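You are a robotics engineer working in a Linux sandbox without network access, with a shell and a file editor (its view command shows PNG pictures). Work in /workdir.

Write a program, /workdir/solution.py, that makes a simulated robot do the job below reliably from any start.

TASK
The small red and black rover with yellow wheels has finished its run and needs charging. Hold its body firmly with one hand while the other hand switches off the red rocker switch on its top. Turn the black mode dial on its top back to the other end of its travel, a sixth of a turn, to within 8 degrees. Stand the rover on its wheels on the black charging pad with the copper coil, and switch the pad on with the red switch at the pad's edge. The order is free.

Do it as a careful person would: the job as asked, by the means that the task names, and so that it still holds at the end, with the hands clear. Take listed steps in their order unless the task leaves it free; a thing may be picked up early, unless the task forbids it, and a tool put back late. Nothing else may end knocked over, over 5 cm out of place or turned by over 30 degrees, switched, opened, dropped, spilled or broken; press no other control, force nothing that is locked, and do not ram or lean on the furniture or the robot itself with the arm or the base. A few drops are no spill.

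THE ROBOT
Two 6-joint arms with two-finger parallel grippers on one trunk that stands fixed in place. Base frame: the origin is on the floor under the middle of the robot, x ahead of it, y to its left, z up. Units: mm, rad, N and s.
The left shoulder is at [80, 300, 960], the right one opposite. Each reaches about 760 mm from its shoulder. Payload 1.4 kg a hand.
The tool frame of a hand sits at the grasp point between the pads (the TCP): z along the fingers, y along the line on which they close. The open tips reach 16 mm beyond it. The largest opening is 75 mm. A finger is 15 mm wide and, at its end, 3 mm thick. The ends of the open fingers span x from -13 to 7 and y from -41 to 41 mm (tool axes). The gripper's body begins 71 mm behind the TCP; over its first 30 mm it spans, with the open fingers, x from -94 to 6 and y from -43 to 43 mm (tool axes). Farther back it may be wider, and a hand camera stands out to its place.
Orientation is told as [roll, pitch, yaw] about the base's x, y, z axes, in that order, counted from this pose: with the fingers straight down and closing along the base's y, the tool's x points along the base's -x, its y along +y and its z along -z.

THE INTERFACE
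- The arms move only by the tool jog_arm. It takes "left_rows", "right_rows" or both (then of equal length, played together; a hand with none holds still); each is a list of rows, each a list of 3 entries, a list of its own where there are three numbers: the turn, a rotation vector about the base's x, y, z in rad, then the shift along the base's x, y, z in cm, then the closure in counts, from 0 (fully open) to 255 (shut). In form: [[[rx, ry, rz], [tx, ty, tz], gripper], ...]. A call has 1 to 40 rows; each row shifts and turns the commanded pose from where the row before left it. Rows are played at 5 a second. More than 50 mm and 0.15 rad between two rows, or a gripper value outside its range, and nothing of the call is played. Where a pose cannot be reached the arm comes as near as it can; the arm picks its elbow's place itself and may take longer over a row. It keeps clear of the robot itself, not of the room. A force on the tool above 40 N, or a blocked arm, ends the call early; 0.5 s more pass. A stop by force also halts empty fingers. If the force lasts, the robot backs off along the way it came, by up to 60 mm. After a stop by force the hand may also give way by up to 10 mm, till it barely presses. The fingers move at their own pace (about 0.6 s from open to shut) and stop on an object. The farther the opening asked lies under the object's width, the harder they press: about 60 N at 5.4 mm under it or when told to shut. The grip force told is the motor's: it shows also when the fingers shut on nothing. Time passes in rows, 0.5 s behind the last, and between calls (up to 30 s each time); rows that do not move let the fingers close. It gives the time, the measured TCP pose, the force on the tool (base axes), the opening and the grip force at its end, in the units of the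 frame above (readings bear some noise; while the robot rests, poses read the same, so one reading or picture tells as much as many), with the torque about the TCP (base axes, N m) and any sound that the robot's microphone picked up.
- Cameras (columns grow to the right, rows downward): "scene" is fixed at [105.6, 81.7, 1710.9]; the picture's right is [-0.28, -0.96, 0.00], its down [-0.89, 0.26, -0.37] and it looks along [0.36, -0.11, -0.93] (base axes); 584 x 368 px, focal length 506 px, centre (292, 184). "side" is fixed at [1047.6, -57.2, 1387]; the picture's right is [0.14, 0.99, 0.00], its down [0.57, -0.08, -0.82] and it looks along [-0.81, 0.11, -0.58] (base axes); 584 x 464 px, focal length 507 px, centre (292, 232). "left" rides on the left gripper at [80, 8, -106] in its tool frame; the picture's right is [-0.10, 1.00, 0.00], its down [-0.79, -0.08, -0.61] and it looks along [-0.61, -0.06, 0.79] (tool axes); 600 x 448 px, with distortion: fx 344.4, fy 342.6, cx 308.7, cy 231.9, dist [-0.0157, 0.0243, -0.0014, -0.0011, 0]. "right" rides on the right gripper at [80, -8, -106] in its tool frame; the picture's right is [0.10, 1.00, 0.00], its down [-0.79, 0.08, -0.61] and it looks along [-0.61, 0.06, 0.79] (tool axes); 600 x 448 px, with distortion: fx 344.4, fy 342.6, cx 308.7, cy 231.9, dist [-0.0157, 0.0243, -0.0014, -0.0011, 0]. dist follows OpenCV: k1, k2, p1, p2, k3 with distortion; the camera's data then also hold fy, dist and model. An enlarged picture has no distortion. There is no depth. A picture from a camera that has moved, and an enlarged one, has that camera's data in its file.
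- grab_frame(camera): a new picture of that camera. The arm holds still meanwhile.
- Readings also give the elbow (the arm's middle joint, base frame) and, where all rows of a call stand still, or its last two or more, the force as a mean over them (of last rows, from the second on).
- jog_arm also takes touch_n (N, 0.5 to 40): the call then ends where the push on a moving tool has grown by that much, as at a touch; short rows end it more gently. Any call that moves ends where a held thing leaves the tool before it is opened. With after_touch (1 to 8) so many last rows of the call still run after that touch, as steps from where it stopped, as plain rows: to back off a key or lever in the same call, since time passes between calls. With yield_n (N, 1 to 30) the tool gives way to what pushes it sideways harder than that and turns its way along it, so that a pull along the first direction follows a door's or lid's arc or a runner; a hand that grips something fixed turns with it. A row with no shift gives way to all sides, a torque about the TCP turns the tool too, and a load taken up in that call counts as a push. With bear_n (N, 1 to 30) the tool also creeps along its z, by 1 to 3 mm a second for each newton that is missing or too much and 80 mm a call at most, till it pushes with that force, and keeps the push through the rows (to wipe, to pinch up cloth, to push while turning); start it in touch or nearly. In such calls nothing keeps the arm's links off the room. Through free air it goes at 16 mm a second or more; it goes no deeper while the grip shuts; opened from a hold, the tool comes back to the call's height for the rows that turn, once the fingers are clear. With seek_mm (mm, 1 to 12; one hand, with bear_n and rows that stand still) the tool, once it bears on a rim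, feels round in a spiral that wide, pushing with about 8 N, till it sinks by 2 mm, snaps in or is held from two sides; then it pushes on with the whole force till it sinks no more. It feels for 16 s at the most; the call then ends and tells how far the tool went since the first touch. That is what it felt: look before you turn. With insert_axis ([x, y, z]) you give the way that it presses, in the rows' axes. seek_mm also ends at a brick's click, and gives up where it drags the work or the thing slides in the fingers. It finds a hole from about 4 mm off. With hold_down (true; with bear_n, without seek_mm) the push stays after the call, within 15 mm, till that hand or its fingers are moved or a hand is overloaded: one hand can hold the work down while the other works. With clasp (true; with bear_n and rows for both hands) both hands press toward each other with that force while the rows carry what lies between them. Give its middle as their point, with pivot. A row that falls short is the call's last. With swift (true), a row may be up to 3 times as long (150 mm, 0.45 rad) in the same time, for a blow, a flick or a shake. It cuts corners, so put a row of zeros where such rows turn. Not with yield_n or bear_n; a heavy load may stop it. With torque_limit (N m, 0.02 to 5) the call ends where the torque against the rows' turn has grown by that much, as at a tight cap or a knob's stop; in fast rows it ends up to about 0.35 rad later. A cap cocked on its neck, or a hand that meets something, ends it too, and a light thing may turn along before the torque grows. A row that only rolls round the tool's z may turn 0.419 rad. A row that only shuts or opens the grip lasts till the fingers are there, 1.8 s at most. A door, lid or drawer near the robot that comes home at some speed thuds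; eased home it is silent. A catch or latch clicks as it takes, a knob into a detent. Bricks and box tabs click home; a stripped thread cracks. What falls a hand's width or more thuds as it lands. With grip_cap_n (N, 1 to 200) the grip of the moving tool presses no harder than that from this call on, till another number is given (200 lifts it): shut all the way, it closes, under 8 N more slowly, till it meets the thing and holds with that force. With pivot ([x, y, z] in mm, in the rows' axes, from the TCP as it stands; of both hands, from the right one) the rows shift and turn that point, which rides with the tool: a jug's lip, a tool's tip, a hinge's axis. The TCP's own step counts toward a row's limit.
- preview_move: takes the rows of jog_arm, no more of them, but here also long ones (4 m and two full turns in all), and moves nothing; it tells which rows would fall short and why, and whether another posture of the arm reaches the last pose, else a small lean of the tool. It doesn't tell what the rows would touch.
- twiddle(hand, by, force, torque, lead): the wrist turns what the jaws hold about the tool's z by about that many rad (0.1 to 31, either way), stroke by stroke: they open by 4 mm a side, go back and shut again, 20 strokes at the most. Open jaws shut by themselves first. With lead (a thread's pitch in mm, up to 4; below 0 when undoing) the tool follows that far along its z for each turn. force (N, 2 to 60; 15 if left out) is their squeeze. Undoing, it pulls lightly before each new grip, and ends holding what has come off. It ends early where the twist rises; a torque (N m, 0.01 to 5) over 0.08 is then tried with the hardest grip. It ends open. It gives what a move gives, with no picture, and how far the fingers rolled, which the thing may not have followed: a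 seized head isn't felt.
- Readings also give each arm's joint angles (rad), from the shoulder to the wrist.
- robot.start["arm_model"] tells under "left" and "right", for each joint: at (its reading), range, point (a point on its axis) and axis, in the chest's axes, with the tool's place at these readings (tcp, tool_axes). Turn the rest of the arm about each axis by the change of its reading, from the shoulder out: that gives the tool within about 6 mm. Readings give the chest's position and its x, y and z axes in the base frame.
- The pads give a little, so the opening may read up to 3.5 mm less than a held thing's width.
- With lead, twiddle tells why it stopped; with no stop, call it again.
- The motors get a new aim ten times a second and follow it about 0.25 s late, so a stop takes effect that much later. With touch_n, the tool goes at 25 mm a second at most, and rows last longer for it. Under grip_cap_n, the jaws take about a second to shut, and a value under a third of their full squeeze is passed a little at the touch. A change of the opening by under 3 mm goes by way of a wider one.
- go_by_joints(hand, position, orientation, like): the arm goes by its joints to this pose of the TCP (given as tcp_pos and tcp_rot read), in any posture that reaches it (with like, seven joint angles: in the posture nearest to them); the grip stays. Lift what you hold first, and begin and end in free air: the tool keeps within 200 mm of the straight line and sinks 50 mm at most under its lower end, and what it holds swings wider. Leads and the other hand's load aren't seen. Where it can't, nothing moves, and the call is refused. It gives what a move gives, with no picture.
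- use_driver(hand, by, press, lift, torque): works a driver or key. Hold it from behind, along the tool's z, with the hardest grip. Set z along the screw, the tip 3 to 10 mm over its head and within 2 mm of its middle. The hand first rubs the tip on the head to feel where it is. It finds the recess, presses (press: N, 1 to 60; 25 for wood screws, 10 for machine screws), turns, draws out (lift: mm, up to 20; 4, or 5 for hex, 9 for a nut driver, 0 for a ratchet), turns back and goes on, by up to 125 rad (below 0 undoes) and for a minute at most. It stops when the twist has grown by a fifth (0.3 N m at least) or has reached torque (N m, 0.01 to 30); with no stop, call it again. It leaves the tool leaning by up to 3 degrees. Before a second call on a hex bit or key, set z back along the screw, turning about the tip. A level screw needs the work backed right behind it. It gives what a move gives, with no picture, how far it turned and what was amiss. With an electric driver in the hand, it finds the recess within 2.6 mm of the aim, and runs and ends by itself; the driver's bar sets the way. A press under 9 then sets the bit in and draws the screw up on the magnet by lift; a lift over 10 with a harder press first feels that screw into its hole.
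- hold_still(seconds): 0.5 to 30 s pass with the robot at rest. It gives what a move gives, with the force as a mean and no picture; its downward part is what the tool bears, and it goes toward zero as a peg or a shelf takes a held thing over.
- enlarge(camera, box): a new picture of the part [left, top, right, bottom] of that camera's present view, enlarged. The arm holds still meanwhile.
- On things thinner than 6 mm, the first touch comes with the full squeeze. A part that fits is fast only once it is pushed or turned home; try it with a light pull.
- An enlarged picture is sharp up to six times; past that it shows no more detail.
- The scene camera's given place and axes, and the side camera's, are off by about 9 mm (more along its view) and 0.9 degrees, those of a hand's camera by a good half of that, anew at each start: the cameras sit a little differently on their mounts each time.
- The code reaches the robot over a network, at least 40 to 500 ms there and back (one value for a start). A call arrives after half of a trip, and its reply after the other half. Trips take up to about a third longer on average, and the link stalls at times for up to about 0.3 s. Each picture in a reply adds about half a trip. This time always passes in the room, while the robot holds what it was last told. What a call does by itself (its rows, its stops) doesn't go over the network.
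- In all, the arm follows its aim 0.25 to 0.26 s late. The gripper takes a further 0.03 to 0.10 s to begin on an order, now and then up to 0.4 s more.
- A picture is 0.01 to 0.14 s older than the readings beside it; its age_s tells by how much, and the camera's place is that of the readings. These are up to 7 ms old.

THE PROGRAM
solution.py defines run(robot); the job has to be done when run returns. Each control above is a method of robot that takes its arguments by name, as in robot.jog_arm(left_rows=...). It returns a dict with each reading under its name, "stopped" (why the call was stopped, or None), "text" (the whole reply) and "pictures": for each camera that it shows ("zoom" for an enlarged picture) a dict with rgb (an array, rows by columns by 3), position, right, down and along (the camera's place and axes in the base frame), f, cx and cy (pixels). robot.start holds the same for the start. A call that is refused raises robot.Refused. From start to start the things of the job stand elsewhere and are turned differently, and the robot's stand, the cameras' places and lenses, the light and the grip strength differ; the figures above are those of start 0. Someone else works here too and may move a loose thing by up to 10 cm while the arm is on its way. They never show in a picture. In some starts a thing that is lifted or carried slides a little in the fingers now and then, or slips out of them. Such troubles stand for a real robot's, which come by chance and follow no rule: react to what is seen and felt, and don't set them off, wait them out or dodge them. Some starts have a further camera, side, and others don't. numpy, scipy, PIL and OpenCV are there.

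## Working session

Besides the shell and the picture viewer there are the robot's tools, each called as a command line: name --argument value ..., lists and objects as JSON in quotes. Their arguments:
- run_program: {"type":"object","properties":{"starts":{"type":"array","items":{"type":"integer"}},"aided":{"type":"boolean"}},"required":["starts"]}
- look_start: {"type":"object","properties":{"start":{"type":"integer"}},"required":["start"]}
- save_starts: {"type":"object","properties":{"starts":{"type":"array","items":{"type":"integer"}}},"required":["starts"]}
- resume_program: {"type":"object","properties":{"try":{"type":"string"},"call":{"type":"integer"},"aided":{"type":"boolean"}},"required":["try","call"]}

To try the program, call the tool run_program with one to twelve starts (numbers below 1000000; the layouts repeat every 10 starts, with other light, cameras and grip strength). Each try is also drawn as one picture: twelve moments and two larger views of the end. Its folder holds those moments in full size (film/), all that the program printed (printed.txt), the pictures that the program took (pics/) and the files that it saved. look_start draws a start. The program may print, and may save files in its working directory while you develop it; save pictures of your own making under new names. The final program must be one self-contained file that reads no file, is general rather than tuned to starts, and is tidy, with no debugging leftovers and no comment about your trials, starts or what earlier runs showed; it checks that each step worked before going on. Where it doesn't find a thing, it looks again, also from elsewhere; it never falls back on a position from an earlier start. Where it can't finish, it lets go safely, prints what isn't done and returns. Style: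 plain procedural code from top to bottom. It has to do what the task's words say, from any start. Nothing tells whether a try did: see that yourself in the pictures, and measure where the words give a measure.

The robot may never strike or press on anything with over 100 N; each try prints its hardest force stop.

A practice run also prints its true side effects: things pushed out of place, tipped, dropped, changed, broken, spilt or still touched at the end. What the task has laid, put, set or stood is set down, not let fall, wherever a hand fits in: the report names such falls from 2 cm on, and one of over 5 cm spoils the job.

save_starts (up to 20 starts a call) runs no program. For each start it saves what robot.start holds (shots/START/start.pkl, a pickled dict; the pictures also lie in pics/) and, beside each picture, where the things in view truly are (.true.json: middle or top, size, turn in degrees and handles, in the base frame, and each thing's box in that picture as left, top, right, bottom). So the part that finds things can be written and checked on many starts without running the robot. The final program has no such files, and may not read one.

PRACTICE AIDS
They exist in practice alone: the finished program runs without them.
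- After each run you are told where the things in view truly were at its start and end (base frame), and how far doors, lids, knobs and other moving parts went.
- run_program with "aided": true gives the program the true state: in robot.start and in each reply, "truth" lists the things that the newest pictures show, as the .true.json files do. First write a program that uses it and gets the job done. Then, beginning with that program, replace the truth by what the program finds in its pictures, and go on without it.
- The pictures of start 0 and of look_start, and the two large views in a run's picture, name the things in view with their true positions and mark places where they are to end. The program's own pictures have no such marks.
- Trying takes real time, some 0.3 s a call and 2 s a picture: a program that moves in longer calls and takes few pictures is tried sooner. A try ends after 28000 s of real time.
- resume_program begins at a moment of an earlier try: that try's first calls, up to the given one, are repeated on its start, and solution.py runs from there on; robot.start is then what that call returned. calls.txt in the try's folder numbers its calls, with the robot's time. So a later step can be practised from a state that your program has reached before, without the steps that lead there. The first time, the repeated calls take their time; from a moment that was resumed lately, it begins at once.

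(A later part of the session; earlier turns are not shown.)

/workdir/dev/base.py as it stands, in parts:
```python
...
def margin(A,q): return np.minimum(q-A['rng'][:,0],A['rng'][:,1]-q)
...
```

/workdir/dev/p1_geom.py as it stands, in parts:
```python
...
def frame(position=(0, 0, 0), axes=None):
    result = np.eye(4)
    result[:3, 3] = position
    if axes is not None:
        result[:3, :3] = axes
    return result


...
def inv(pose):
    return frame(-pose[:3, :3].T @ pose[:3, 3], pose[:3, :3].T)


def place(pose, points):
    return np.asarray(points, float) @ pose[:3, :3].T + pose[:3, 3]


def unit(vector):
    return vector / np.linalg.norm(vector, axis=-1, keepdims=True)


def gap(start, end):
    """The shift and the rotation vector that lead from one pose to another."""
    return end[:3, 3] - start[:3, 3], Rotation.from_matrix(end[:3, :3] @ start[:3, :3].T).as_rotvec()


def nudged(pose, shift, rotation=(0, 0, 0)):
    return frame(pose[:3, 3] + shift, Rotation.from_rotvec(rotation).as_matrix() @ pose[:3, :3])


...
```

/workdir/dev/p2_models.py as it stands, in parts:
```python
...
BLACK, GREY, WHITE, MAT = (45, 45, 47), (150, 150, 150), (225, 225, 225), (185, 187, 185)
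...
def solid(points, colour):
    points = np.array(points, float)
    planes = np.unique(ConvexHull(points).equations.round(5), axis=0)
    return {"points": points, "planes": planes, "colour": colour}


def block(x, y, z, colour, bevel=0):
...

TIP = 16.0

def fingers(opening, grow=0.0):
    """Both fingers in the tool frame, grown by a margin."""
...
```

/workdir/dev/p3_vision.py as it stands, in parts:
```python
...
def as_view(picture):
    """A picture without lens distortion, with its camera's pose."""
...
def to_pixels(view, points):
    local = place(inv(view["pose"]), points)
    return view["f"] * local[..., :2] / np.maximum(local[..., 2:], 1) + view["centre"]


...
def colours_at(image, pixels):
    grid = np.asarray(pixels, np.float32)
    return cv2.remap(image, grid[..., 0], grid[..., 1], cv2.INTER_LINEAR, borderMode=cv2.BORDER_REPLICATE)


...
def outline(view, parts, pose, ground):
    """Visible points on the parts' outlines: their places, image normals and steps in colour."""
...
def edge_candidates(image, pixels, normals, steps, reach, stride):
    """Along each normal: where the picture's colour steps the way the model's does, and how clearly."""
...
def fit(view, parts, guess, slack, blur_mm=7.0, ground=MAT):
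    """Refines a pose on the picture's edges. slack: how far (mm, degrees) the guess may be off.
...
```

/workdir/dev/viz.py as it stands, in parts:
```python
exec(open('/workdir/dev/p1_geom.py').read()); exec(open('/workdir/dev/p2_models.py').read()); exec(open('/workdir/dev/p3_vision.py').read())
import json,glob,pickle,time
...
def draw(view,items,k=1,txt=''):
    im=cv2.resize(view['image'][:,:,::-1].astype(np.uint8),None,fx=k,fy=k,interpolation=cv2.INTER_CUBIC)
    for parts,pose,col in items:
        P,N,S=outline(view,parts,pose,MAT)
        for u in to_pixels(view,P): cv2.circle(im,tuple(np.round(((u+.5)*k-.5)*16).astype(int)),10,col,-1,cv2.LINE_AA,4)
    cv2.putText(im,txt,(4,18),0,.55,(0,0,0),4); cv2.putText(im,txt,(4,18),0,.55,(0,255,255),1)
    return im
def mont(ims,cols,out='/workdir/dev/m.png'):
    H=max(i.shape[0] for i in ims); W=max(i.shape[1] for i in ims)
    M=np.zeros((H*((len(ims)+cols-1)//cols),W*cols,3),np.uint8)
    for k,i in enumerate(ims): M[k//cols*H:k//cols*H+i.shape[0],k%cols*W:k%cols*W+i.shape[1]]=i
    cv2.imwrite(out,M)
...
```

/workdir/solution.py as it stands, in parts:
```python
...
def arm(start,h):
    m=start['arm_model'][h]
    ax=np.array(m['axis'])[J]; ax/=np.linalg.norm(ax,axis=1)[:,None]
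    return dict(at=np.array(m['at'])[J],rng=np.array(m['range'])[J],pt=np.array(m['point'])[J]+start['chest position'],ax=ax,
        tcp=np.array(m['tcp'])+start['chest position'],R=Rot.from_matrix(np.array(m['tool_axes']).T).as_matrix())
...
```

View /workdir/start0/pics/000_side.png

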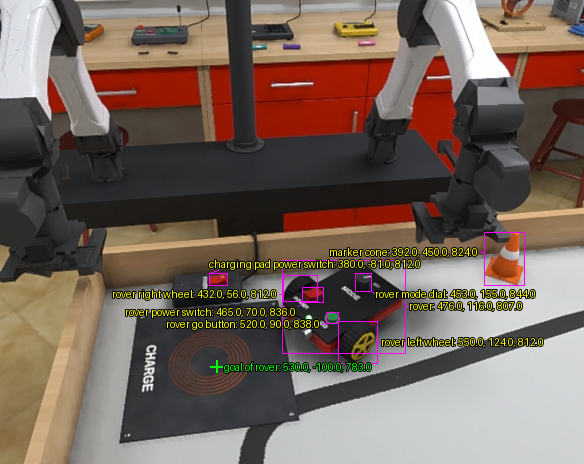

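View /workdir/start0/pics/000_left.png

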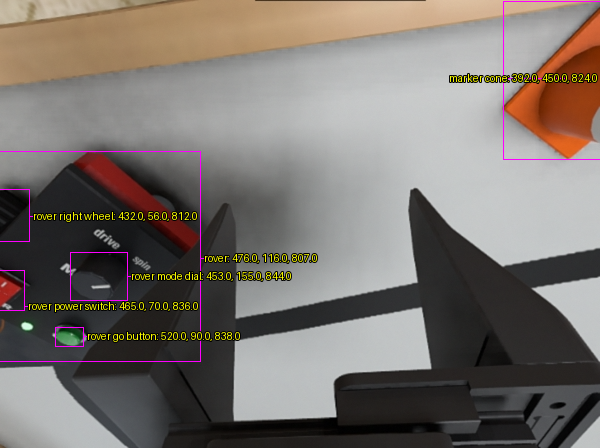

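```bash
cd /workdir/dev; cat > t10.py <<'E'
from viz import *
from base import pose as rp
ims=[]
for s in (3,4,8):
    d=pickle.load(open(f'../shots/{s}/start.pkl','rb'))
    for h in('left',):
        v=as_view(d['pictures'][h]); T=frame(*rp(d,h))
        im=v['image'][160:400,60:600]
        im=255*(im/255)**0.55
        ims.append(cv2.resize(im[:,:,::-1].astype(np.uint8),None,fx=2,fy=2,interpolation=cv2.INTER_CUBIC))
        C=inv(T)@v['pose']; print(C[:3,3],d[h+'_grip_width'], to_pixels(v,place(T,[(6,37.5,16),(-6,37.5,16),(6,-37.5,16),(-6,-37.5,16)])).round(1).tolist())
mont(ims[:2],1)
E
python3 t10.py
```

```text
[  79.8    8.  -106.4] 75.0 [[398.5, 185.0], [396.8, 209.4], [217.8, 200.1], [224.8, 223.1]]
[  79.9    8.1 -106.4] 74.9 [[398.0, 184.5], [396.3, 208.9], [217.3, 199.8], [224.4, 222.8]]
[  79.3    7.4 -106.3] 74.9 [[400.4, 182.9], [398.6, 207.4], [219.1, 197.9], [226.0, 221.0]]
```

View /workdir/dev/m.png

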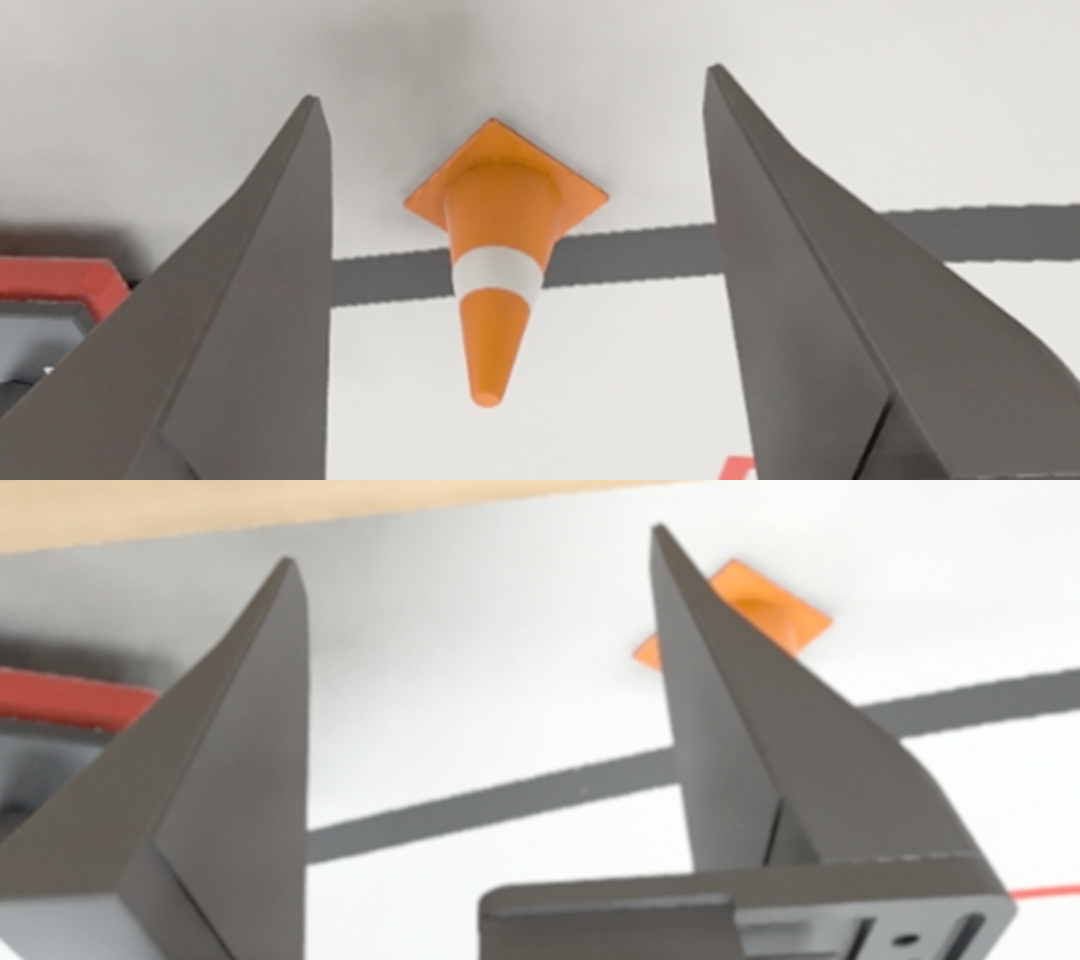

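```bash
cd /workdir/dev; cat > t11.py <<'E'
from viz import *
from base import pose as rp
from scipy.optimize import least_squares
from scipy.ndimage import map_coordinates
# silhouette points per picture: subpixel row crossings of the finger outline where the background is bright
data=[]
for s in range(60):
    d=pickle.load(open(f'../shots/{s}/start.pkl','rb'))
    for h in('left','right'):
        v=as_view(d['pictures'][h]); T=frame(*rp(d,h)); w=d[h+'_grip_width']
        P,sh=fit(v,fingers(w),T,(6,.6),7)
        data.append([v,T,w,P,s,h])
def model(p,w):
    xp0,xm0,i0,o0,s1,m1,o1,m2,o2,xp2,i2,zt=p
    secs=[(0,xp0,xm0,i0,o0),(3,6,-9+(xm0+6),0,o0+(o1-o0)*3/s1+.2),(s1,6+(xp2-6)*s1/55,m1,i2*s1/55,o1),(55,xp2,m2,i2,o2)]
    parts=[]
    for side in(-1,1):
        for ss in(secs[:3],secs[2:]):
            parts.append(solid([(x,side*(w/2+y),zt-b) for b,xp,xm,i,o in ss for x in(xp,xm) for y in(i,o)],BLACK))
    return parts
p=np.array([5.5,-6,0,2.5,26,-32,8,-61,21,6,0.5,16.])
def meas(v,m,P):
    pts,N,S=outline(v,m,P,MAT); own=place(inv(P),pts); k=(own[:,2]>-36)
    pts,N,S=pts[k],N[k],S[k]; px=to_pixels(v,pts)
    im=cv2.GaussianBlur(v['image'],(0,0),.7)
    wh,cl=edge_candidates(im,px,N,S,7,1.)
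    j=cl.argmax(1); i=np.arange(len(j)); ok=cl[i,j]>.6
    return (px+wh[i,j][:,None]*N)[ok]
def sil_dist(v,m,P,pts):
    D=[]
    for part in m:
        u=to_pixels(v,place(P,part['points'])); eq=ConvexHull(u).equations
        D.append((pts@eq[:,:2].T+eq[:,2]).max(1))
    return np.min(D,0)
use=data[:120:2][:20]+data[1:120:2][:20]
for it in range(3):
    obs=[meas(v,model(p,w),P) for v,T,w,P,s,h in use]
    def res(x):
        m=model(np.r_[x[:11],16],75.); out=[]
        for k,(v,T,w,P,s,h) in enumerate(use):
            e=x[11+6*k:17+6*k]; C=v['pose']
            Pk=nudged(frame(C[:3,3]),T[:3,:3]@e[:3],T[:3,:3]@e[3:]/100)@frame(-C[:3,3])@T
            out+= [sil_dist(v,m,Pk,obs[k][::3])*.6,e[:3]/4,e[3:]/.8]
        out.append((x[:11]-[5.5,-6,0,2.5,26,-32,8,-61,21,6,0.5])/[1,1,.3,.5,5,8,3,12,6,1.,.7])
        return np.concatenate(out)
    x0=np.r_[p[:11],np.concatenate([np.r_[(inv(T)@P)[:3,3],0,0,0] for v,T,w,P,s,h in use])] if it==0 else x
    from scipy.sparse import lil_matrix
    n=len(res(x0)); Sp=lil_matrix((n,len(x0))); Sp[:,:11]=1; r=0
    for k in range(len(use)):
        L=len(obs[k][::3])+6; Sp[r:r+L,11+6*k:17+6*k]=1; r+=L
    sol=least_squares(res,x0,jac_sparsity=Sp,loss='soft_l1',f_scale=.7,max_nfev=25,diff_step=None,x_scale=1.)
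    x=sol.x; p=np.r_[x[:11],16]; E=x[11:].reshape(-1,6)
    for k,u in enumerate(use):
        C=u[0]['pose'];T=u[1];e=E[k]; u[3]=nudged(frame(C[:3,3]),T[:3,:3]@e[:3],T[:3,:3]@e[3:]/100)@frame(-C[:3,3])@T
    print(p,sol.cost,np.median(np.abs(sol.fun))/.6,E.mean(0),E.std(0),flush=True)
O=np.array([(inv(u[1])@u[3])[:3,3] for u in use]); print(O.mean(0),O.std(0))
ims=[]
for u in (use[3],use[4]):
    im=draw(u[0],[(model(p,75),u[3],(255,255,0))],2); ims.append(im[320:800,120:1200])
mont(ims,1)
E
timeout 560 python3 t11.py
```

```text
[  6.5  -5.9  -0.4   2.3  23.6 -33.2   8.4 -61.6  24.2   1.8   3.9  16. ] 132.17571165001266 0.1707343058002948 [ 0.1 -0.  -2.3 -0.1 -0.   0. ] [4.  3.1 5.1 0.4 0.2 0.3]
[  6.1  -5.6   0.    2.6  25.5 -31.    8.  -54.9  21.3   4.4   2.7  16. ] 128.97204449568912 0.15466696760995546 [-0.5 -0.  -0.7 -0.1 -0.   0. ] [4.  3.1 5.1 0.4 0.3 0.3]
[  5.9  -5.6   0.1   2.6  26.7 -30.7   7.5 -52.4  19.4   5.9   2.1  16. ] 137.02254065656854 0.15769083284659757 [-0.4  0.  -0.4 -0.1 -0.   0.1] [3.9 3.1 5.1 0.4 0.2 0.2]
[-0.4  0.  -0.4] [4.  3.3 5.1]
```

View /workdir/dev/m.png

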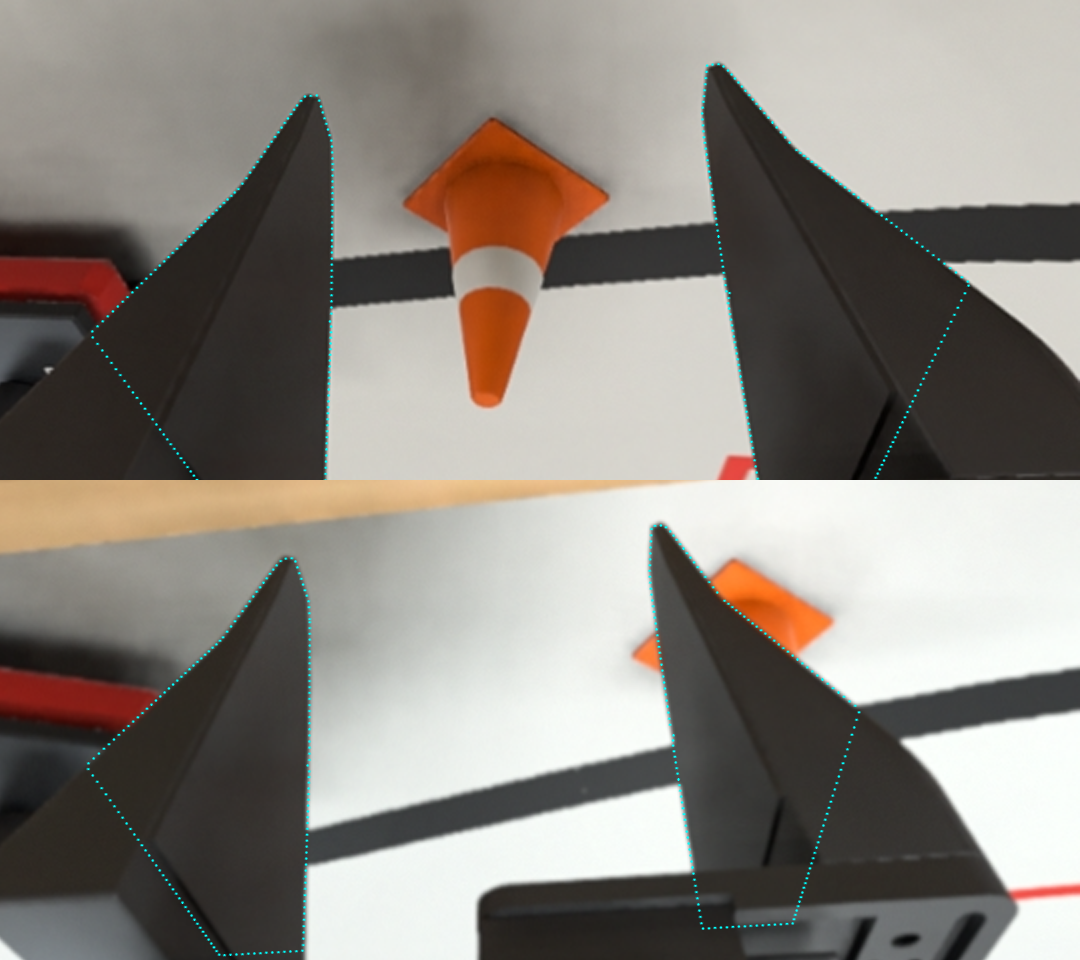

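```bash
cd /workdir/dev; python3 - <<'E'
s=open('p2_models.py').read()
i=s.index('TIP = 16.0')
s=s[:i]+'''# A finger, section by section: distance behind its tip, its -x edge, its inner and its outer face.
TIP = 16.0
FINGER = [(0, -5.8, 0, 2.7), (26.7, -30.7, 1, 7.5), (55, -52.4, 2.1, 19.4), (70, -76, 2.5, 27)]


def fingers(opening, sections, grow=0.0):
    """Both fingers in the tool frame, grown by a margin."""
    return [solid([(x, side * (opening / 2 + y), TIP - back + grow * (back == 0))
                   for back, edge, inner, outer in piece
                   for x in (6 + grow, edge - grow) for y in (inner - grow, outer + grow)], BLACK)
            for side in (-1, 1) for piece in zip(sections, sections[1:])]


def gripper(opening, grow):
    reach = max(opening / 2 + 27, 43) + grow
    body = block((-100 - grow, 6 + grow), (-reach, reach), (-90, -50 + grow), BLACK)
    return fingers(opening, FINGER, grow) + [body]


'''
open('p2_models.py','w').write(s)
E
cat > t12.py <<'E'
from viz import *
from base import pose as rp
acc=[]
for s in range(60):
    d=pickle.load(open(f'../shots/{s}/start.pkl','rb'))
    for h in('left','right'):
        v=as_view(d['pictures'][h]); T=frame(*rp(d,h))
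        m=fingers(d[h+'_grip_width'],FINGER[:3])
        P,sh=fit(v,m,T,(6,.5),9)
        v['screens']=[([block((-100,30),(-90,90),(-45,-35),BLACK)],P)]
        P,sh=fit(v,m,P,(6,.5),1.5)
        E=inv(T)@P; acc.append(np.r_[E[:3,3],np.degrees(Rotation.from_matrix(E[:3,:3]).as_rotvec()),sh*10])
        if sh<.7: print(s,h,acc[-1])
acc=np.array(acc); print(acc.mean(0),acc.std(0)); print(acc[:20])
print(d['arm_model']['left'])
E
python3 t12.py
```

```text
1 right [ 5.6  4.8 -5.6 -0.2  0.2  0.2  0. ]
2 left [ 3.7  0.1 -7.2 -0.2 -0.1  0.1  5.5]
2 right [-0.8  2.7  5.4  0.8 -0.1 -0.4  0. ]
3 right [-0.8 -5.2  1.6 -0.3  0.1 -0.1  4.1]
5 left [-0.2  2.8  1.9 -0.4  0.4  0.   0. ]
5 right [-2.8 -2.8  5.5  0.1 -0.1 -0.   0. ]
6 right [ 4.4 -1.2 -0.9 -1.1  0.3  0.4  5. ]
7 left [ 4.3 -2.4 -1.1  0.  -0.1 -0.1  0. ]
7 right [-0.1 -0.8 -7.5 -0.3  0.2  0.2  7. ]
9 right [-4.  -0.4 -2.  -1.4  0.   0.2  5.1]
10 right [-4.6  5.3  7.5 -0.1  0.1  0.1  0. ]
11 left [ 7.5 -4.6  1.1 -0.3 -0.2 -0.1  5.9]
12 left [ 0.3 -0.2 -6.9  0.3 -0.2 -0.3  5. ]
13 right [-4.3 -3.8  4.  -0.7 -0.   0.   4.3]
16 right [-4.4  0.5 -2.8 -0.3 -0.1  0.2  5. ]
17 left [  2.8   1.8 -12.    1.2   0.4  -0.6   6. ]
17 right [ 7.9 -0.1 -5.  -1.   0.2  0.3  0. ]
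18 left [ 6.5  3.8 -7.9 -0.7 -0.1  0.3  0. ]
19 left [ 5.5  0.1  1.6 -0.4 -0.   0.3  0. ]
19 right [ 5.9  0.8 -1.7 -0.2  0.1  0.1  0. ]
21 right [ 2.3 -0.4  1.2  0.1 -0.  -0.   0. ]
22 left [  6.   -1.5 -10.3   0.3   0.   -0.3   5. ]
23 right [ 4.1  3.4 -3.9 -0.  -0.  -0.1  5. ]
26 right [-5.3  1.5 -4.1 -0.3 -0.1  0.1  5. ]
27 left [  4.5  -6.3 -12.8   0.2  -0.2  -0.5   5. ]
27 right [-0.6  1.1 -9.  -0.4 -0.1  0.1  6.6]
28 right [ 4.6 -1.3 -1.8 -0.  -0.1 -0.   0. ]
29 right [  8.    4.1 -11.3  -0.1  -0.1  -0.1   5. ]
30 left [ 0.6  4.   1.3 -0.3 -0.3  0.4  0. ]
31 left [ 0.3 -1.1 -5.9 -0.1 -0.6  0.3  6. ]
31 right [ 7.2  1.9  0.7 -0.3  0.2  0.3  0. ]
32 left [-2.4  0.1 -5.6 -0.3  0.2  0.   5.1]
32 right [11.4  3.8 -9.   0.3 -0.1 -0.3  0. ]
33 left [ 0.7 -0.3 -1.6 -0.1 -0.1  0.1  0. ]
33 right [-2.4 -3.1 -0.6 -0.9  0.   0.2  4.6]
34 right [ 2.3  1.4  3.7  0.2 -0.  -0.1  0. ]
35 left [ 1.6 -3.   5.1  0.   0.1 -0.1  0. ]
35 right [ 9.1  3.2 -1.4 -0.1 -0.1  0.   0. ]
36 right [-2.8 -1.4  0.9 -1.5 -0.1  0.7  5.6]
37 left [ 1.7  6.9  0.  -0.  -0.1 -0.2  0. ]
37 right [-2.5  1.8  1.2 -0.2  0.2 -0.2  4.9]
38 left [ 5.8  1.9 -0.9  0.1  0.5 -0.2  0. ]
38 right [ 0.2 -1.2  1.7 -0.3  0.1  0.3  0. ]
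39 right [-8.  -3.   3.8 -1.  -0.   0.5  5. ]
40 left [ 5.8 -1.1 -3.2  0.2 -0.  -0.1  0. ]
40 right [-1.   0.4  4.  -0.1  0.   0.1  0. ]
41 left [-3.  -1.6  4.7  0.  -0.1 -0.   2.8]
42 left [ 3.8 -4.4 -8.9  0.3 -0.2  0.1  6.3]
42 right [-3.5 -0.   4.5  0.1 -0.1 -0.   0. ]
43 right [-2.   2.6 -3.9 -0.8  0.  -0.1  4.8]
46 right [-1.8  2.6 -4.3 -1.4  0.2  0.3  4.9]
47 left [ 7.9 -1.6 -8.5  0.4 -0.3 -0.2  0. ]
47 right [ 0.4 -6.3 -0.  -0.6  0.2  0.1  5. ]
48 left [ 2.6  3.2 -8.  -1.5  0.4  0.7  5.2]
49 left [-6.1  3.8 -3.3 -0.2 -0.3 -0.1  6.8]
49 right [  6.5   1.2 -10.4   0.2  -0.1  -0.3   5.1]
51 left [ 2.1 -2.2 -1.7  0.1  0.3 -0.2  6.7]
52 left [-2.5  2.9  3.4  0.2 -0.  -0.1  0. ]
52 right [ 7.4 -0.5  2.   0.5  0.3 -0.3  0. ]
53 left [ 9.7 -2.8 -5.2  0.1 -0.  -0.1  0. ]
53 right [ 2.9  1.   3.  -0.3  0.1  0.2  0. ]
54 left [ 3.8 -2.  -1.4  0.4  0.1 -0.3  0. ]
55 left [ 1.5  1.  -0.2 -0.   0.1 -0.1  0. ]
55 right [-1.4 -2.   2.5 -0.1  0.   0.   0. ]
56 right [ 0.6  2.6 -0.2 -0.9  0.1  0.3  5. ]
57 left [ 5.6 -0.5 -5.8  0.1 -0.4 -0.1  0. ]
57 right [ 2.1 -3.5 -5.6 -1.1  0.   0.1  6.1]
59 left [ 3.7 -1.4 -1.8  0.4  0.2 -0.1  0. ]
59 right [ 2.7  4.7 -5.1  0.  -0.1  0.1  5. ]
[ 1.  -0.  -2.3 -0.2 -0.   0.   5.2] [4.4 3.2 4.9 0.4 0.2 0.2 3.7]
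[[ -1.8   4.6  -1.2  -0.3   0.1   0.2   8. ]
 [ -0.   -4.4  -3.9  -0.2   0.2   0.    9.4]
 [ -2.8  -3.6   2.5   0.2  -0.5  -0.3   9.1]
 [  5.6   4.8  -5.6  -0.2   0.2   0.2   0. ]
 [  3.7   0.1  -7.2  -0.2  -0.1   0.1   5.5]
 [ -0.8   2.7   5.4   0.8  -0.1  -0.4   0. ]
 [  2.8   3.1 -10.3  -0.3  -0.    0.2  10. ]
 [ -0.8  -5.2   1.6  -0.3   0.1  -0.1   4.1]
 [  0.4  -4.8   1.5   0.    0.3  -0.1   9. ]
 [ -5.5   5.2  -0.8  -0.1  -0.1   0.    7.4]
 [ -0.2   2.8   1.9  -0.4   0.4   0.    0. ]
 [ -2.8  -2.8   5.5   0.1  -0.1  -0.    0. ]
 [ -2.3  -5.3   0.3  -0.2   0.2   0.3  10. ]
 [  4.4  -1.2  -0.9  -1.1   0.3   0.4   5. ]
 [  4.3  -2.4  -1.1   0.   -0.1  -0.1   0. ]
 [ -0.1  -0.8  -7.5  -0.3   0.2   0.2   7. ]
 [ -5.2   0.5   0.3  -0.5   0.    0.4   8.7]
 [ -1.2  -0.8   1.9   0.1   0.    0.    7.6]
 [  0.5  -5.1  -3.6   0.   -0.3   0.2   7.2]
 [ -4.   -0.4  -2.   -1.4   0.    0.2   5.1]]
{'at': [-0.00384, 0.46478, 0.0, 1.62298, 1.05139, 1.57603, -0.00349], 'range': [[-2.58309, 3.01942], [-1.53589, 2.05949], [0.0, 0.0], [0.03491, 3.05433], [-1.53589, 1.53589], [0.03491, 3.10669], [-2.05949, 2.05949]], 'point': [[60.0, 300.0, -40.9], [80.0, 300.1, 0.0], [80.0, 300.1, 0.0], [198.3, 300.5, 236.0], [441.0, 301.5, 167.1], [480.7, 301.6, 93.2], [441.3, 301.7, 57.8]], 'axis': [[0.0, 0.0, -1.0], [-0.0039, 1.0, 0.0], [0.0, 0.0, 0.0], [-0.0039, 1.0, 0.0], [-0.0039, 1.0, 0.0], [1.0, 0.0039, 0.0026], [-0.0026, -0.0052, 1.0]], 'slides': [False, False, False, False, False, False, False], 'tcp': [397.6, 302.3, -73.3], 'tool_axes': [[-1.0, -0.0004, -0.0026], [-0.0004, 1.0, 0.0052], [0.0026, 0.0052, -1.0]]}
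```

```bash
cd /workdir/dev; cat >> p3_vision.py <<'E'
def find_fingers(view, tool, opening):
    """Where the fingers stand in a hand camera's picture, and the share of their outline seen."""
    parts, roots = fingers(opening, FINGER[:3]), fingers(opening, FINGER[2:], 1.5)
    points, normals, _ = outline(dict(view, screens=[(roots, tool)]), parts, tool, MAT)
    shifts = np.array(list(itertools.product(np.arange(-16.5, 17, 1.5), repeat=3)))
    pixels = to_pixels(view, points[::3] + shifts[:, None])
    light = cv2.GaussianBlur(np.log(view["image"].mean(2) + 20), (0, 0), 1.5)
    contrast = colours_at(light, pixels + 2.5 * normals[::3]) - colours_at(light, pixels - 2.5 * normals[::3])
    guess = nudged(tool, shifts[np.clip(contrast, -0.5, 0.5).mean(1).argmax()])
    return fit(dict(view, screens=[(roots, guess)]), parts, guess, (3, 0.5), 1.0)


E
cat > t12.py <<'E'
from viz import *
from base import pose as rp
acc=[];t=time.time()
for s in range(60):
    d=pickle.load(open(f'../shots/{s}/start.pkl','rb'))
    for h in('left','right'):
        v=as_view(d['pictures'][h]); T=frame(*rp(d,h))
        P,sh=find_fingers(v,T,d[h+'_grip_width'])
        E=inv(T)@P; acc.append(np.r_[E[:3,3],np.degrees(Rotation.from_matrix(E[:3,:3]).as_rotvec()),sh*10])
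        if sh<.6: print(s,h,acc[-1])
acc=np.array(acc); print(acc.mean(0),acc.std(0),(time.time()-t)/120); print(acc[:10])
E
python3 t12.py
```

```text
1 left [-2.7 -3.6  2.5  0.5 -0.3 -0.2  5.9]
2 left [-10.5   6.2  16.5  -0.2   0.3   0.2   4.9]
6 right [ 3.9 -1.3  1.3  0.   0.1  0.   5.2]
7 left [-3.8  0.8 13.7 -0.1  0.2  0.1  4.2]
9 left [ 0.5 -5.2 -3.9 -0.2 -0.2  0.1  5.9]
11 left [ 7.4 -4.6  1.4 -0.1  0.1  0.   5.5]
12 left [ 0.6 -0.2 -7.   0.2 -0.2 -0.3  5.2]
13 right [-4.5 -3.8  5.6 -0.1 -0.2 -0.1  5.8]
16 right [-4.6  0.4 -1.8 -0.1 -0.   0.   5.6]
17 left [-7.6  6.5  7.  -0.   0.3  0.1  5. ]
19 left [ 5.5  0.1  1.7 -0.4 -0.   0.2  5.7]
22 left [-9.4  4.8 16.1 -0.1  0.4  0.1  5.1]
26 right [-5.2  1.6 -4.2 -0.3 -0.1  0.1  6. ]
27 left [-12.5  -0.3  15.5   0.1   0.1  -0.    4.6]
31 left [ 0.5 -1.2 -5.7 -0.  -0.5  0.2  5.4]
32 left [-3.9  0.6 -3.4 -0.2  0.1 -0.1  5.4]
37 left [ 3.   6.2 -3.5  0.2 -0.2 -0.4  4.5]
39 left [ 1.1 -4.5 -1.9 -0.2 -0.1  0.1  5.8]
39 right [-9.  -3.4  7.9  0.5 -0.2 -0.2  5.5]
41 left [-3.1 -1.6  4.9  0.   0.1 -0.1  3.7]
42 left [ 3.7 -4.5 -8.5  0.2 -0.1  0.1  5.5]
46 right [-2.3  2.6 -2.  -0.3  0.   0.1  5.8]
47 left [-1.1  2.2  7.8  0.2  0.  -0.1  4.4]
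51 left [ 1.9 -2.2 -1.6  0.1  0.4 -0.1  5.3]
52 left [-2.4  2.8  3.2  0.3  0.  -0.1  4.9]
56 right [-0.   2.6  2.8  0.2 -0.1 -0.2  5.4]
57 left [-1.6  2.5  6.4  0.1  0.   0.   4.4]
59 left [ 3.7 -1.4 -2.   0.2  0.1 -0.2  5.6]
[ 0.1  0.2 -0.5  0.  -0.   0.   6.8] [4.7 3.2 5.9 0.2 0.2 0.2 1.1] 0.10811282793680826
[[ -1.9   4.5  -1.1  -0.3  -0.    0.2   6.9]
 [ -0.1  -4.3  -3.7  -0.1   0.2   0.    8.5]
 [ -2.7  -3.6   2.5   0.5  -0.3  -0.2   5.9]
 [  5.6   4.9  -5.5  -0.1   0.2   0.3   6.5]
 [-10.5   6.2  16.5  -0.2   0.3   0.2   4.9]
 [ -4.2   5.2  15.1  -0.4  -0.1   0.2   7.4]
 [  2.8   3.1 -10.2  -0.2   0.    0.2   8.4]
 [ -1.   -5.1   2.6   0.3  -0.1  -0.1   6.5]
 [  0.3  -4.8   1.6   0.2   0.2  -0.1   7.6]
 [ -5.6   5.2  -0.4  -0.2  -0.1   0.    7.2]]
```

```bash
cd /workdir/dev; cat > p4_arm.py <<'E'
# ---------------------------------------------------------------- the arms' kinematics

DOWNWARD = frame(axes=np.diag([-1.0, 1, -1]))
JOINTS = [0, 1, 3, 4, 5, 6]
FULL_OPENING = 75.0


def new_hand(robot, side):
    """Everything that is known about one arm."""
    model = robot.start["arm_model"][side]
    chest = frame(robot.start["chest position"], np.transpose(robot.start["chest axes"]))
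    tool_axes = Rotation.from_matrix(np.transpose(model["tool_axes"])).as_matrix()
    hand = {"side": side, "sign": 1 if side == "left" else -1, "gape": FULL_OPENING,
            "home": np.array(model["at"])[JOINTS], "limits": np.array(model["range"])[JOINTS],
            "pivots": place(chest, model["point"])[JOINTS],
            "axes": unit(np.array(model["axis"])[JOINTS] @ chest[:3, :3].T),
            "home_pose": chest @ frame(model["tcp"], tool_axes)}
    note(hand, robot.start)
    hand["aim"] = hand["pose"]
    return hand


def note(hand, reply):
    side = hand["side"]
    hand["pose"] = frame(reply[side + "_tcp_pos"], Rotation.from_euler("xyz", reply[side + "_tcp_rot"]).as_matrix()) @ DOWNWARD
    hand["joints"] = np.array(reply[side + "_joint angles"])[JOINTS]
    hand["opening"], hand["force"] = reply[side + "_grip_width"], np.array(reply[side + "_force"])


def forward(hand, joints):
    """For rows of joint angles: the tool's poses, and the joints' places and axes."""
    link = np.tile(np.eye(4), (len(joints), 1, 1))
    pivots, axes = [], []
    for pivot, axis, angles in zip(hand["pivots"], hand["axes"], (joints - hand["home"]).T):
        pivots.append(link[:, :3, :3] @ pivot + link[:, :3, 3])
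        axes.append(link[:, :3, :3] @ axis)
        step = np.tile(np.eye(4), (len(joints), 1, 1))
        step[:, :3, :3] = Rotation.from_rotvec(angles[:, None] * axis).as_matrix()
        step[:, :3, 3] = pivot - step[:, :3, :3] @ pivot
        link = link @ step
    return link @ hand["home_pose"], np.stack(pivots, 1), np.stack(axes, 1)


def joint_steps(hand, joints, poses):
    """The joint steps that bring the tool to the poses (to first order), and how far off it is."""
    tools, pivots, axes = forward(hand, joints)
    miss = np.c_[(poses[:, :3, 3] - tools[:, :3, 3]) / 200,
                 Rotation.from_matrix(poses[:, :3, :3] @ tools[:, :3, :3].transpose(0, 2, 1)).as_rotvec()]
    slope = np.concatenate([np.cross(axes, tools[:, None, :3, 3] - pivots) / 200, axes], 2)
    steps = np.linalg.solve(slope @ slope.transpose(0, 2, 1) + 1e-3 * np.eye(6), slope @ miss[..., None])
    return steps[..., 0], np.linalg.norm(miss, axis=1)


def inverse(hand, poses, near=None):
    """Joint angles for the poses, and how far they stay from the arm's limits (below 0: out of reach)."""
    poses = np.reshape(poses, (-1, 4, 4))
    joints = np.tile(hand["home"] if near is None else near, (len(poses), 1))
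    if near is None:
        wrists = poses[:, :3, 3] - 167 * poses[:, :3, 2] - 44 * poses[:, :3, 0] - hand["pivots"][0]
        joints[:, 0] = np.arctan2(wrists[:, 1], wrists[:, 0]) * hand["axes"][0, 2]
        joints[:, 3] = 0.3
    low, high = hand["limits"].T
    miss, busy = np.ones(len(poses)), np.arange(len(poses))
    for _ in range(25):
        steps, miss[busy] = joint_steps(hand, joints[busy], poses[busy])
        steps *= np.minimum(1, 0.5 / (np.abs(steps).max(1, keepdims=True) + 1e-9))
        joints[busy] = np.clip(joints[busy] + steps, low, high)
        busy = busy[miss[busy] > 3e-4]
        if not len(busy):
            break
    room = np.minimum(joints - (low + (0, 0, 0.25, 0, 0.2, 0)), high - (0, 0, 0, 0, 0.2, 0) - joints).min(1)
    return joints, np.where(miss < 2e-3, room, -1)


E
cat > e1.py <<'E'
LOG=[]
def play(robot, hand, poses, speed=25, **options):
    rows=[]; aim=hand['aim']; counts=round(255*(1-hand['gape']/FULL_OPENING))
    for pose in poses:
        shift,rot=gap(aim,pose)
        n=int(max(1,np.ceil(np.linalg.norm(shift)/speed),np.ceil(np.linalg.norm(rot)/(speed*.004))))
        rows+=[[list(rot/n),list(shift/n/10),counts]]*n; aim=pose
    for k in range(0,len(rows),40):
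        r=robot.jog_arm(**{hand['side']+'_rows':rows[k:k+40]},**options); note(hand,r)
    hand['aim']=aim
    d,a=gap(aim,hand['pose'])
    qa=inverse(hand,aim,hand['joints'])[0][0]; qm=inverse(hand,hand['pose'],hand['joints'])[0][0]
    LOG.append((aim,hand['pose'],qa,qm,hand['force']))
    print('p',hand['pose'][:3,3].round(1),'d',d.round(1),np.degrees(a).round(1),'dq',((qm-qa)*1000).round().astype(int),'F',hand['force'],r['stopped'] or '')
    return r
def run(robot):
    import pickle
    np.set_printoptions(suppress=True,linewidth=200)
    L=new_hand(robot,'left')
    P=frame((470,330,900))@DOWNWARD
    play(robot,L,[P])
    for d in((20,0,0),(-20,0,0),(0,20,0),(0,-20,0),(0,0,20),(0,0,-20),(0,0,3),(0,0,3),(0,0,3),(0,0,3)):
        play(robot,L,[nudged(L['aim'],d)])
    L['gape']=0
    play(robot,L,[frame((470,330,830))@DOWNWARD])
    print('touch')
    r=play(robot,L,[frame((470,330,770))@DOWNWARD],touch_n=5); print(r['text'])
    L['aim']=L['pose']
    play(robot,L,[L['aim']])
    for d in(-3,-3,-3,-3,-3,3,3,3,3,3,3,3,3,3,10):
        play(robot,L,[nudged(L['aim'],(0,0,d))])
    print('bear')
    r=play(robot,L,[L['aim']]*10,bear_n=8); print(r['text'])
    L['aim']=L['pose']
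    play(robot,L,[L['aim']])
    for d in(3,3,3,3,3,30):
        play(robot,L,[nudged(L['aim'],(0,0,d))])
    pickle.dump(LOG,open('log.pkl','wb'))
E
cat > mk.sh <<'E'
#!/bin/bash
cd /workdir/dev; cat p1_geom.py p2_models.py p3_vision.py p4_arm.py "$@" > ../solution.py; python3 -m py_compile ../solution.py
E
chmod +x mk.sh; ./mk.sh e1.py
```

```text
(no output)
```

run_program --starts '[8]' --aided true

```text
start 8: the program ran to its end; ended at 44 s after 37 calls; force stops 0; side effects: none; picture: runs/009_start8/film.png
truly, at the start (base frame, mm): rover middle [538.0, 49.0, 807.0], turned -2.0 degrees; rover power switch middle [504.0, 16.0, 836.0], turned to 12.0 degrees (shut -12.0, open 12.0); rover mode dial middle [539.0, 95.0, 844.0], turned to 60.0 degrees (shut 0.0, open 60.0); charging pad plate top [580.0, -150.0, 783.0], turned 0.0 degrees; charging pad power switch middle [430.0, -131.0, 812.0], turned to -12.0 degrees (shut -12.0, open 12.0); marker cone middle [486.0, 400.0, 824.0], turned 51.0 degrees; rover right wheel middle [469.0, 22.0, 812.0], turned to 0.0 degrees (shut 0.0, open 360.0); rover go button middle [562.0, 4.0, 838.0], slid to -0.0 (shut 0.0, open 3.0); rover left wheel middle [605.0, 18.0, 812.0], turned to 0.0 degrees (shut 0.0, open 360.0)
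truly, at the end (base frame, mm): rover middle [538.0, 49.0, 807.0], turned -2.0 degrees; rover power switch middle [504.0, 16.0, 836.0], turned to 12.0 degrees (shut -12.0, open 12.0); rover mode dial middle [539.0, 95.0, 844.0], turned to 60.0 degrees (shut 0.0, open 60.0); charging pad plate top [580.0, -150.0, 783.0], turned 0.0 degrees; charging pad power switch middle [430.0, -131.0, 812.0], turned to -12.0 degrees (shut -12.0, open 12.0); marker cone middle [486.0, 400.0, 824.0], turned 51.0 degrees; rover right wheel middle [469.0, 22.0, 812.0], turned to 0.0 degrees (shut 0.0, open 360.0); rover go button middle [562.0, 4.0, 838.0], slid to -0.0 (shut 0.0, open 3.0); rover left wheel middle [605.0, 18.0, 812.0], turned to 0.0 degrees (shut 0.0, open 360.0)
truly, parts that move: rover power switch turns from -12 (shut) to 12 (open) degrees: 12 at the start, 12 to 12 on the way, 12 at the end; rover mode dial turns from 0 (shut) to 60 (open) degrees: 60 at the start, 60 to 60 on the way, 60 at the end; charging pad power switch turns from -12 (shut) to 12 (open) degrees: -12 at the start, -12 to -12 on the way, -12 at the end; rover right wheel turns from 0 (shut) to 360 (open) degrees: 0 at the start, 0 to 0 on the way, 0 at the end; rover go button slides from 0 (shut) to 3 (open) mm: -0 at the start, -0 to -0 on the way, -0 at the end; rover left wheel turns from 0 (shut) to 360 (open) degrees: 0 at the start, 0 to 0 on the way, 0 at the end
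2.3 332.  796. ] d [ 1.9 -0.4  5.6] [ 0.1 -0.5  0. ] dq [  2 -10  -7   9   1   2] F [ 0.4 -0.2  1.6] 
p [472.2 332.3 795.9] d [ 1.8 -0.1  2.5] [ 0.1 -0.5  0. ] dq [ 1 -5 -2  0  1  1] F [-2.9  0.2  0.5] 
p [472.1 332.7 796.2] d [ 1.7  0.3 -0.2] [ 0.1 -0.4  0. ] dq [ 0  0  0 -7  2  0] F [-2.  -0.2  1.1] 
p [471.8 332.7 796.4] d [ 1.4  0.3 -3. ] [ 0.1 -0.4  0. ] dq [  0   3   6 -16   2   0] F [ 2.  -0.8 -0.6] 
p [469.6 332.9 796.7] d [-0.8  0.5 -5.7] [0.1 0.1 0. ] dq [ -1   8  10 -16   1  -1] F [-1.5  0.4 -1.1] 
p [468.3 332.5 797.2] d [-2.1  0.1 -8.2] [0.1 0.4 0. ] dq [  0  12  15 -20   1   0] F [-0.5  0.1 -2. ] 
p [466.9 332.6 798.6] d [-3.5  0.2 -9.8] [0.1 0.8 0.1] dq [  0  15  16 -17   2   1] F [ 0.6  0.7 -1.5] 
p [466.9 331.7 809. ] d [-3.5 -0.7 -9.4] [0.1 0.7 0. ] dq [  2  11  21 -20   2   2] F [-4.9 -0.4 -1.9] 
bear
p [474.1 332.6 795.5] d [  3.7   0.2 -22.9] [ 0.1 -1.   0. ] dq [  0  31  36 -85   1   0] F [-0.9  0.3  2.8] 
clock: 36.1
left_tcp_pos: [474.1, 332.6, 795.5]
left_tcp_rot: [0.005, -0.026, 0.002]
left_force: [-0.9, 0.3, 2.8]
left_mean force: [-0.34, 0.16, 2.75]
left_moment: [-0.02, -0.01, 0.01]
left_grip_width: 0.0
left_gripper_force: 35.8
left_joint angles: [-0.07, 0.855, 0.0, 1.347, 0.913, 1.574, -0.068]
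left_elbow: [278.3, 313.9, 1130.7]
right_tcp_pos: [398.2, -299.6, 885.4]
right_tcp_rot: [-0.007, -0.007, 0.009]
right_force: [-0.2, 0.0, -0.2]
right_mean force: [-0.23, 0.03, -0.01]
right_moment: [0.01, 0.02, -0.01]
right_grip_width: 74.7
right_gripper_force: 0.1
right_joint angles: [0.005, 0.464, 0.0, 1.627, 1.044, 1.578, -0.005]
right_elbow: [196.5, -298.5, 1194.6]
left joints allow a turn about the tool's z of: [1.92, -2.094]
chest position: [-0.1, -0.1, 959.9]
chest axes: [[1.0, 0.0, 0.0001], [0.0, 1.0, 0.0], [-0.0001, 0.0, 1.0]]
p [474.1 332.6 795.6] d [0.  0.  0.1] [0. 0. 0.] dq [0 0 0 0 0 0] F [-1.1  0.3  4.9] 
p [474.1 332.8 795.7] d [ 0.   0.2 -2.8] [0. 0. 0.] dq [ 0  5  4 -8  0  0] F [-2.4 -0.9  4.4] 
p [474.1 332.6 795.9] d [ 0.   0.  -5.6] [0. 0. 0.] dq [  0   9   8 -16   0   0] F [-2.7 -0.4  2.4] 
p [473.4 333.5 796. ] d [-0.7  0.9 -8.5] [-0.  -0.   0.1] dq [ -2  11  16 -27   0   0] F [-1.7  0.5  0. ] 
p [472.6 332.7 796.2] d [ -1.5   0.1 -11.3] [-0.   0.3 -0. ] dq [  0  17  18 -30   0   0] F [-2.2 -0.9 -0.3] 
p [470.3 332.5 796.7] d [ -3.8  -0.1 -13.8] [-0.   0.9 -0. ] dq [  0  21  22 -28   1   0] F [-2.   0.1 -1. ] 
p [469.4 331.9 821.3] d [ -4.7  -0.7 -19.2] [-0.1  1.8 -0. ] dq [  1  36  19 -25   0   1] F [-1.4  0.7 -3.4]
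```

```bash
cd /workdir; head -52 runs/009_start8/printed.txt | cut -c1-220
```

```text
p [468.5 329.9 902. ] d [-1.5 -0.1  2. ] [ 0.2 -0.3 -0.1] dq [  2 -14  16  -7   4   0] F [-12.2  -1.9  -2.1] 
p [488.7 331.2 902.9] d [-1.3  1.2  2.9] [ 0.2 -0.4 -0.1] dq [ -2 -17  19  -8   3  -4] F [-10.1  -0.5  -1.9] 
p [470.5 330.2 893.9] d [ 0.5  0.2 -6.1] [ 0.1  0.8 -0.1] dq [  1  21 -10   2   3  -1] F [10.1 -0.1  0.8] 
p [467.9 351.  895. ] d [-2.1  1.  -5. ] [ 0.1  0.9 -0.1] dq [-1 10  5  0  4 -3] F [-0.7 -1.  -1.9] 
p [470.  333.1 894.6] d [ 0.   3.1 -5.4] [ 0.1  0.7 -0.2] dq [-5 17 -5  1  3 -9] F [4.2 1.3 1.5] 
p [469.5 332.7 913.5] d [-0.5  2.7 -6.5] [ 0.1  0.8 -0.3] dq [-4 15  2 -3  3 -9] F [-0.8 -0.3 -2. ] 
p [471.2 333.  898.6] d [ 1.2  3.  -1.4] [ 0.1  0.4 -0.2] dq [ -5  16 -21  12   3  -9] F [ 2.3 -0.1  1.5] 
p [470.1 333.2 899. ] d [ 0.1  3.2 -4. ] [ 0.1  0.6 -0.2] dq [ -6  14  -7   3   3 -10] F [ 0.8  0.  -1.3] 
p [469.  332.7 899.3] d [-1.   2.7 -6.7] [ 0.1  0.9 -0.3] dq [-4 16  1 -2  3 -9] F [ 0.5 -0.1 -2.1] 
p [467.7 332.7 901.5] d [-2.3  2.7 -7.5] [ 0.1  1.1 -0.3] dq [-5 14  9 -3  4 -9] F [ 0.   1.  -2.2] 
p [467.7 332.5 905.2] d [-2.3  2.5 -6.8] [ 0.1  0.9 -0.3] dq [-4  9 15 -8  3 -9] F [ 1.5 -0.5 -1.7] 
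p [472.1 332.6 835.8] d [2.1 2.6 5.8] [ 0.2 -0.7  0.1] dq [ -5 -10  -8   6   2  -3] F [4.1 0.2 1.5] 
touch
p [470.4 332.4 796.4] d [ 0.4  2.4 26.4] [ 0.2 -0.5  0.1] dq [ -5 -53 -17  60   2  -3] F [0.4 0.2 0.2] stopped in row 3 (left hand): the force on the tool changed by as much as was asked; the commanded pose now lies on t
clock: 16.8
left_tcp_pos: [470.4, 332.4, 796.4]
left_tcp_rot: [0.003, -0.009, 0.002]
left_force: [0.4, 0.2, 0.2]
left_moment: [0.0, 0.08, -0.01]
left_grip_width: 0.0
left_gripper_force: 35.9
left_joint angles: [-0.07, 0.859, 0.0, 1.34, 0.934, 1.574, -0.068]
left_elbow: [277.5, 312.8, 1131.3]
right_tcp_pos: [398.2, -299.5, 885.4]
right_tcp_rot: [-0.007, -0.007, 0.009]
right_force: [0.4, 0.2, 0.3]
right_moment: [0.0, -0.04, -0.01]
right_grip_width: 74.7
right_gripper_force: 0.0
right_joint angles: [0.005, 0.464, 0.0, 1.627, 1.044, 1.578, -0.005]
right_elbow: [196.5, -298.5, 1194.6]
left joints allow a turn about the tool's z of: [1.92, -2.094]
chest position: [-0.0, -0.1, 959.9]
chest axes: [[1.0, 0.0, 0.0], [0.0, 1.0, 0.0], [0.0, 0.0, 1.0]]
stopped in row 3 (left hand): the force on the tool changed by as much as was asked; the commanded pose now lies on the row's line, as far along as the tool got
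p [470.4 332.4 796.3] d [ 0.   0.  -0.1] [0. 0. 0.] dq [0 0 0 0 0 0] F [0.4 0.2 0.1] 
p [472.2 332.8 795.5] d [1.8 0.4 2.1] [ 0.1 -0.4  0. ] dq [ 0 -3 -4  0  2  0] F [-2.9  0.5  1.3] 
p [472.3 332.8 795.5] d [1.9 0.4 5.1] [ 0.1 -0.4  0.1] dq [ 0 -8 -8  9  2  2] F [-0.6  0.1  2. ] 
p [472.3 332.7 795.4] d [1.9 0.3 8. ] [ 0.1 -0.4  0. ] dq [  0 -13 -12  17   2   0] F [-0.1  0.2  4.1] 
p [472.2 332.3 795.5] d [ 1.8 -0.1 11.1] [ 0.1 -0.5  0. ] dq [  1 -20 -12  24   1   1] F [1.1 0.3 4.8] 
p [472.2 332.7 795.4] d [ 1.8  0.3 14. ] [ 0.1 -0.5  0. ] dq [  0 -25 -16  32   1   0] F [ 2.1 -0.2  7.5] 
p [472.2 333.3 795.8] d [ 1.8  0.9 11.4] [ 0.1 -0.5  0.1] dq [ -1 -20 -13  25   1   1] F [1.2 0.4 4.4] 
p [472.2 332.9 796. ] d [1.8 0.5 8.6] [ 0.1 -0.5  0.1] dq [  0 -15 -10  17   1   2] F [3.  0.9 3.4] 
p [472.3 332.  796. ] d [ 1.9 -0.4  5.6] [ 0.1 -0.5  0. ] dq [  2 -10  -7   9   1   2] F [ 0.4 -0.2  1.6] 
p [472.2 332.3 795.9] d [ 1.8 -0.1  2.5] [ 0.1 -0.5  0. ] dq [ 1 -5 -2  0  1  1] F [-2.9  0.2  0.5] 
p [472.1 332.7 796.2] d [ 1.7  0.3 -0.2] [ 0.1 -0.4  0. ] dq [ 0  0  0 -7  2  0] F [-2.  -0.2  1.1] 
p [471.8 332.7 796.4] d [ 1.4  0.3 -3. ] [ 0.1 -0.4  0. ] dq [  0   3   6 -16   2   0] F [ 2.  -0.8 -0.6] 
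p [469.6 332.9 796.7] d [-0.8  0.5 -5.7] [0.1 0.1 0. ] dq [ -1   8  10 -16   1  -1] F [-1.5  0.4 -1.1] 
p [468.3 332.5 797.2] d [-2.1  0.1 -8.2] [0.1 0.4 0. ] dq [  0  12  15 -20   1   0] F [-0.5  0.1 -2. ] 
p [466.9 332.6 798.6] d [-3.5  0.2 -9.8] [0.1 0.8 0.1] dq [  0  15  16 -17   2   1] F [ 0.6  0.7 -1.5] 
p [466.9 331.7 809. ] d [-3.5 -0.7 -9.4] [0.1 0.7 0. ] dq [  2  11  21 -20   2   2] F [-4.9 -0.4 -1.9] 
bear
```

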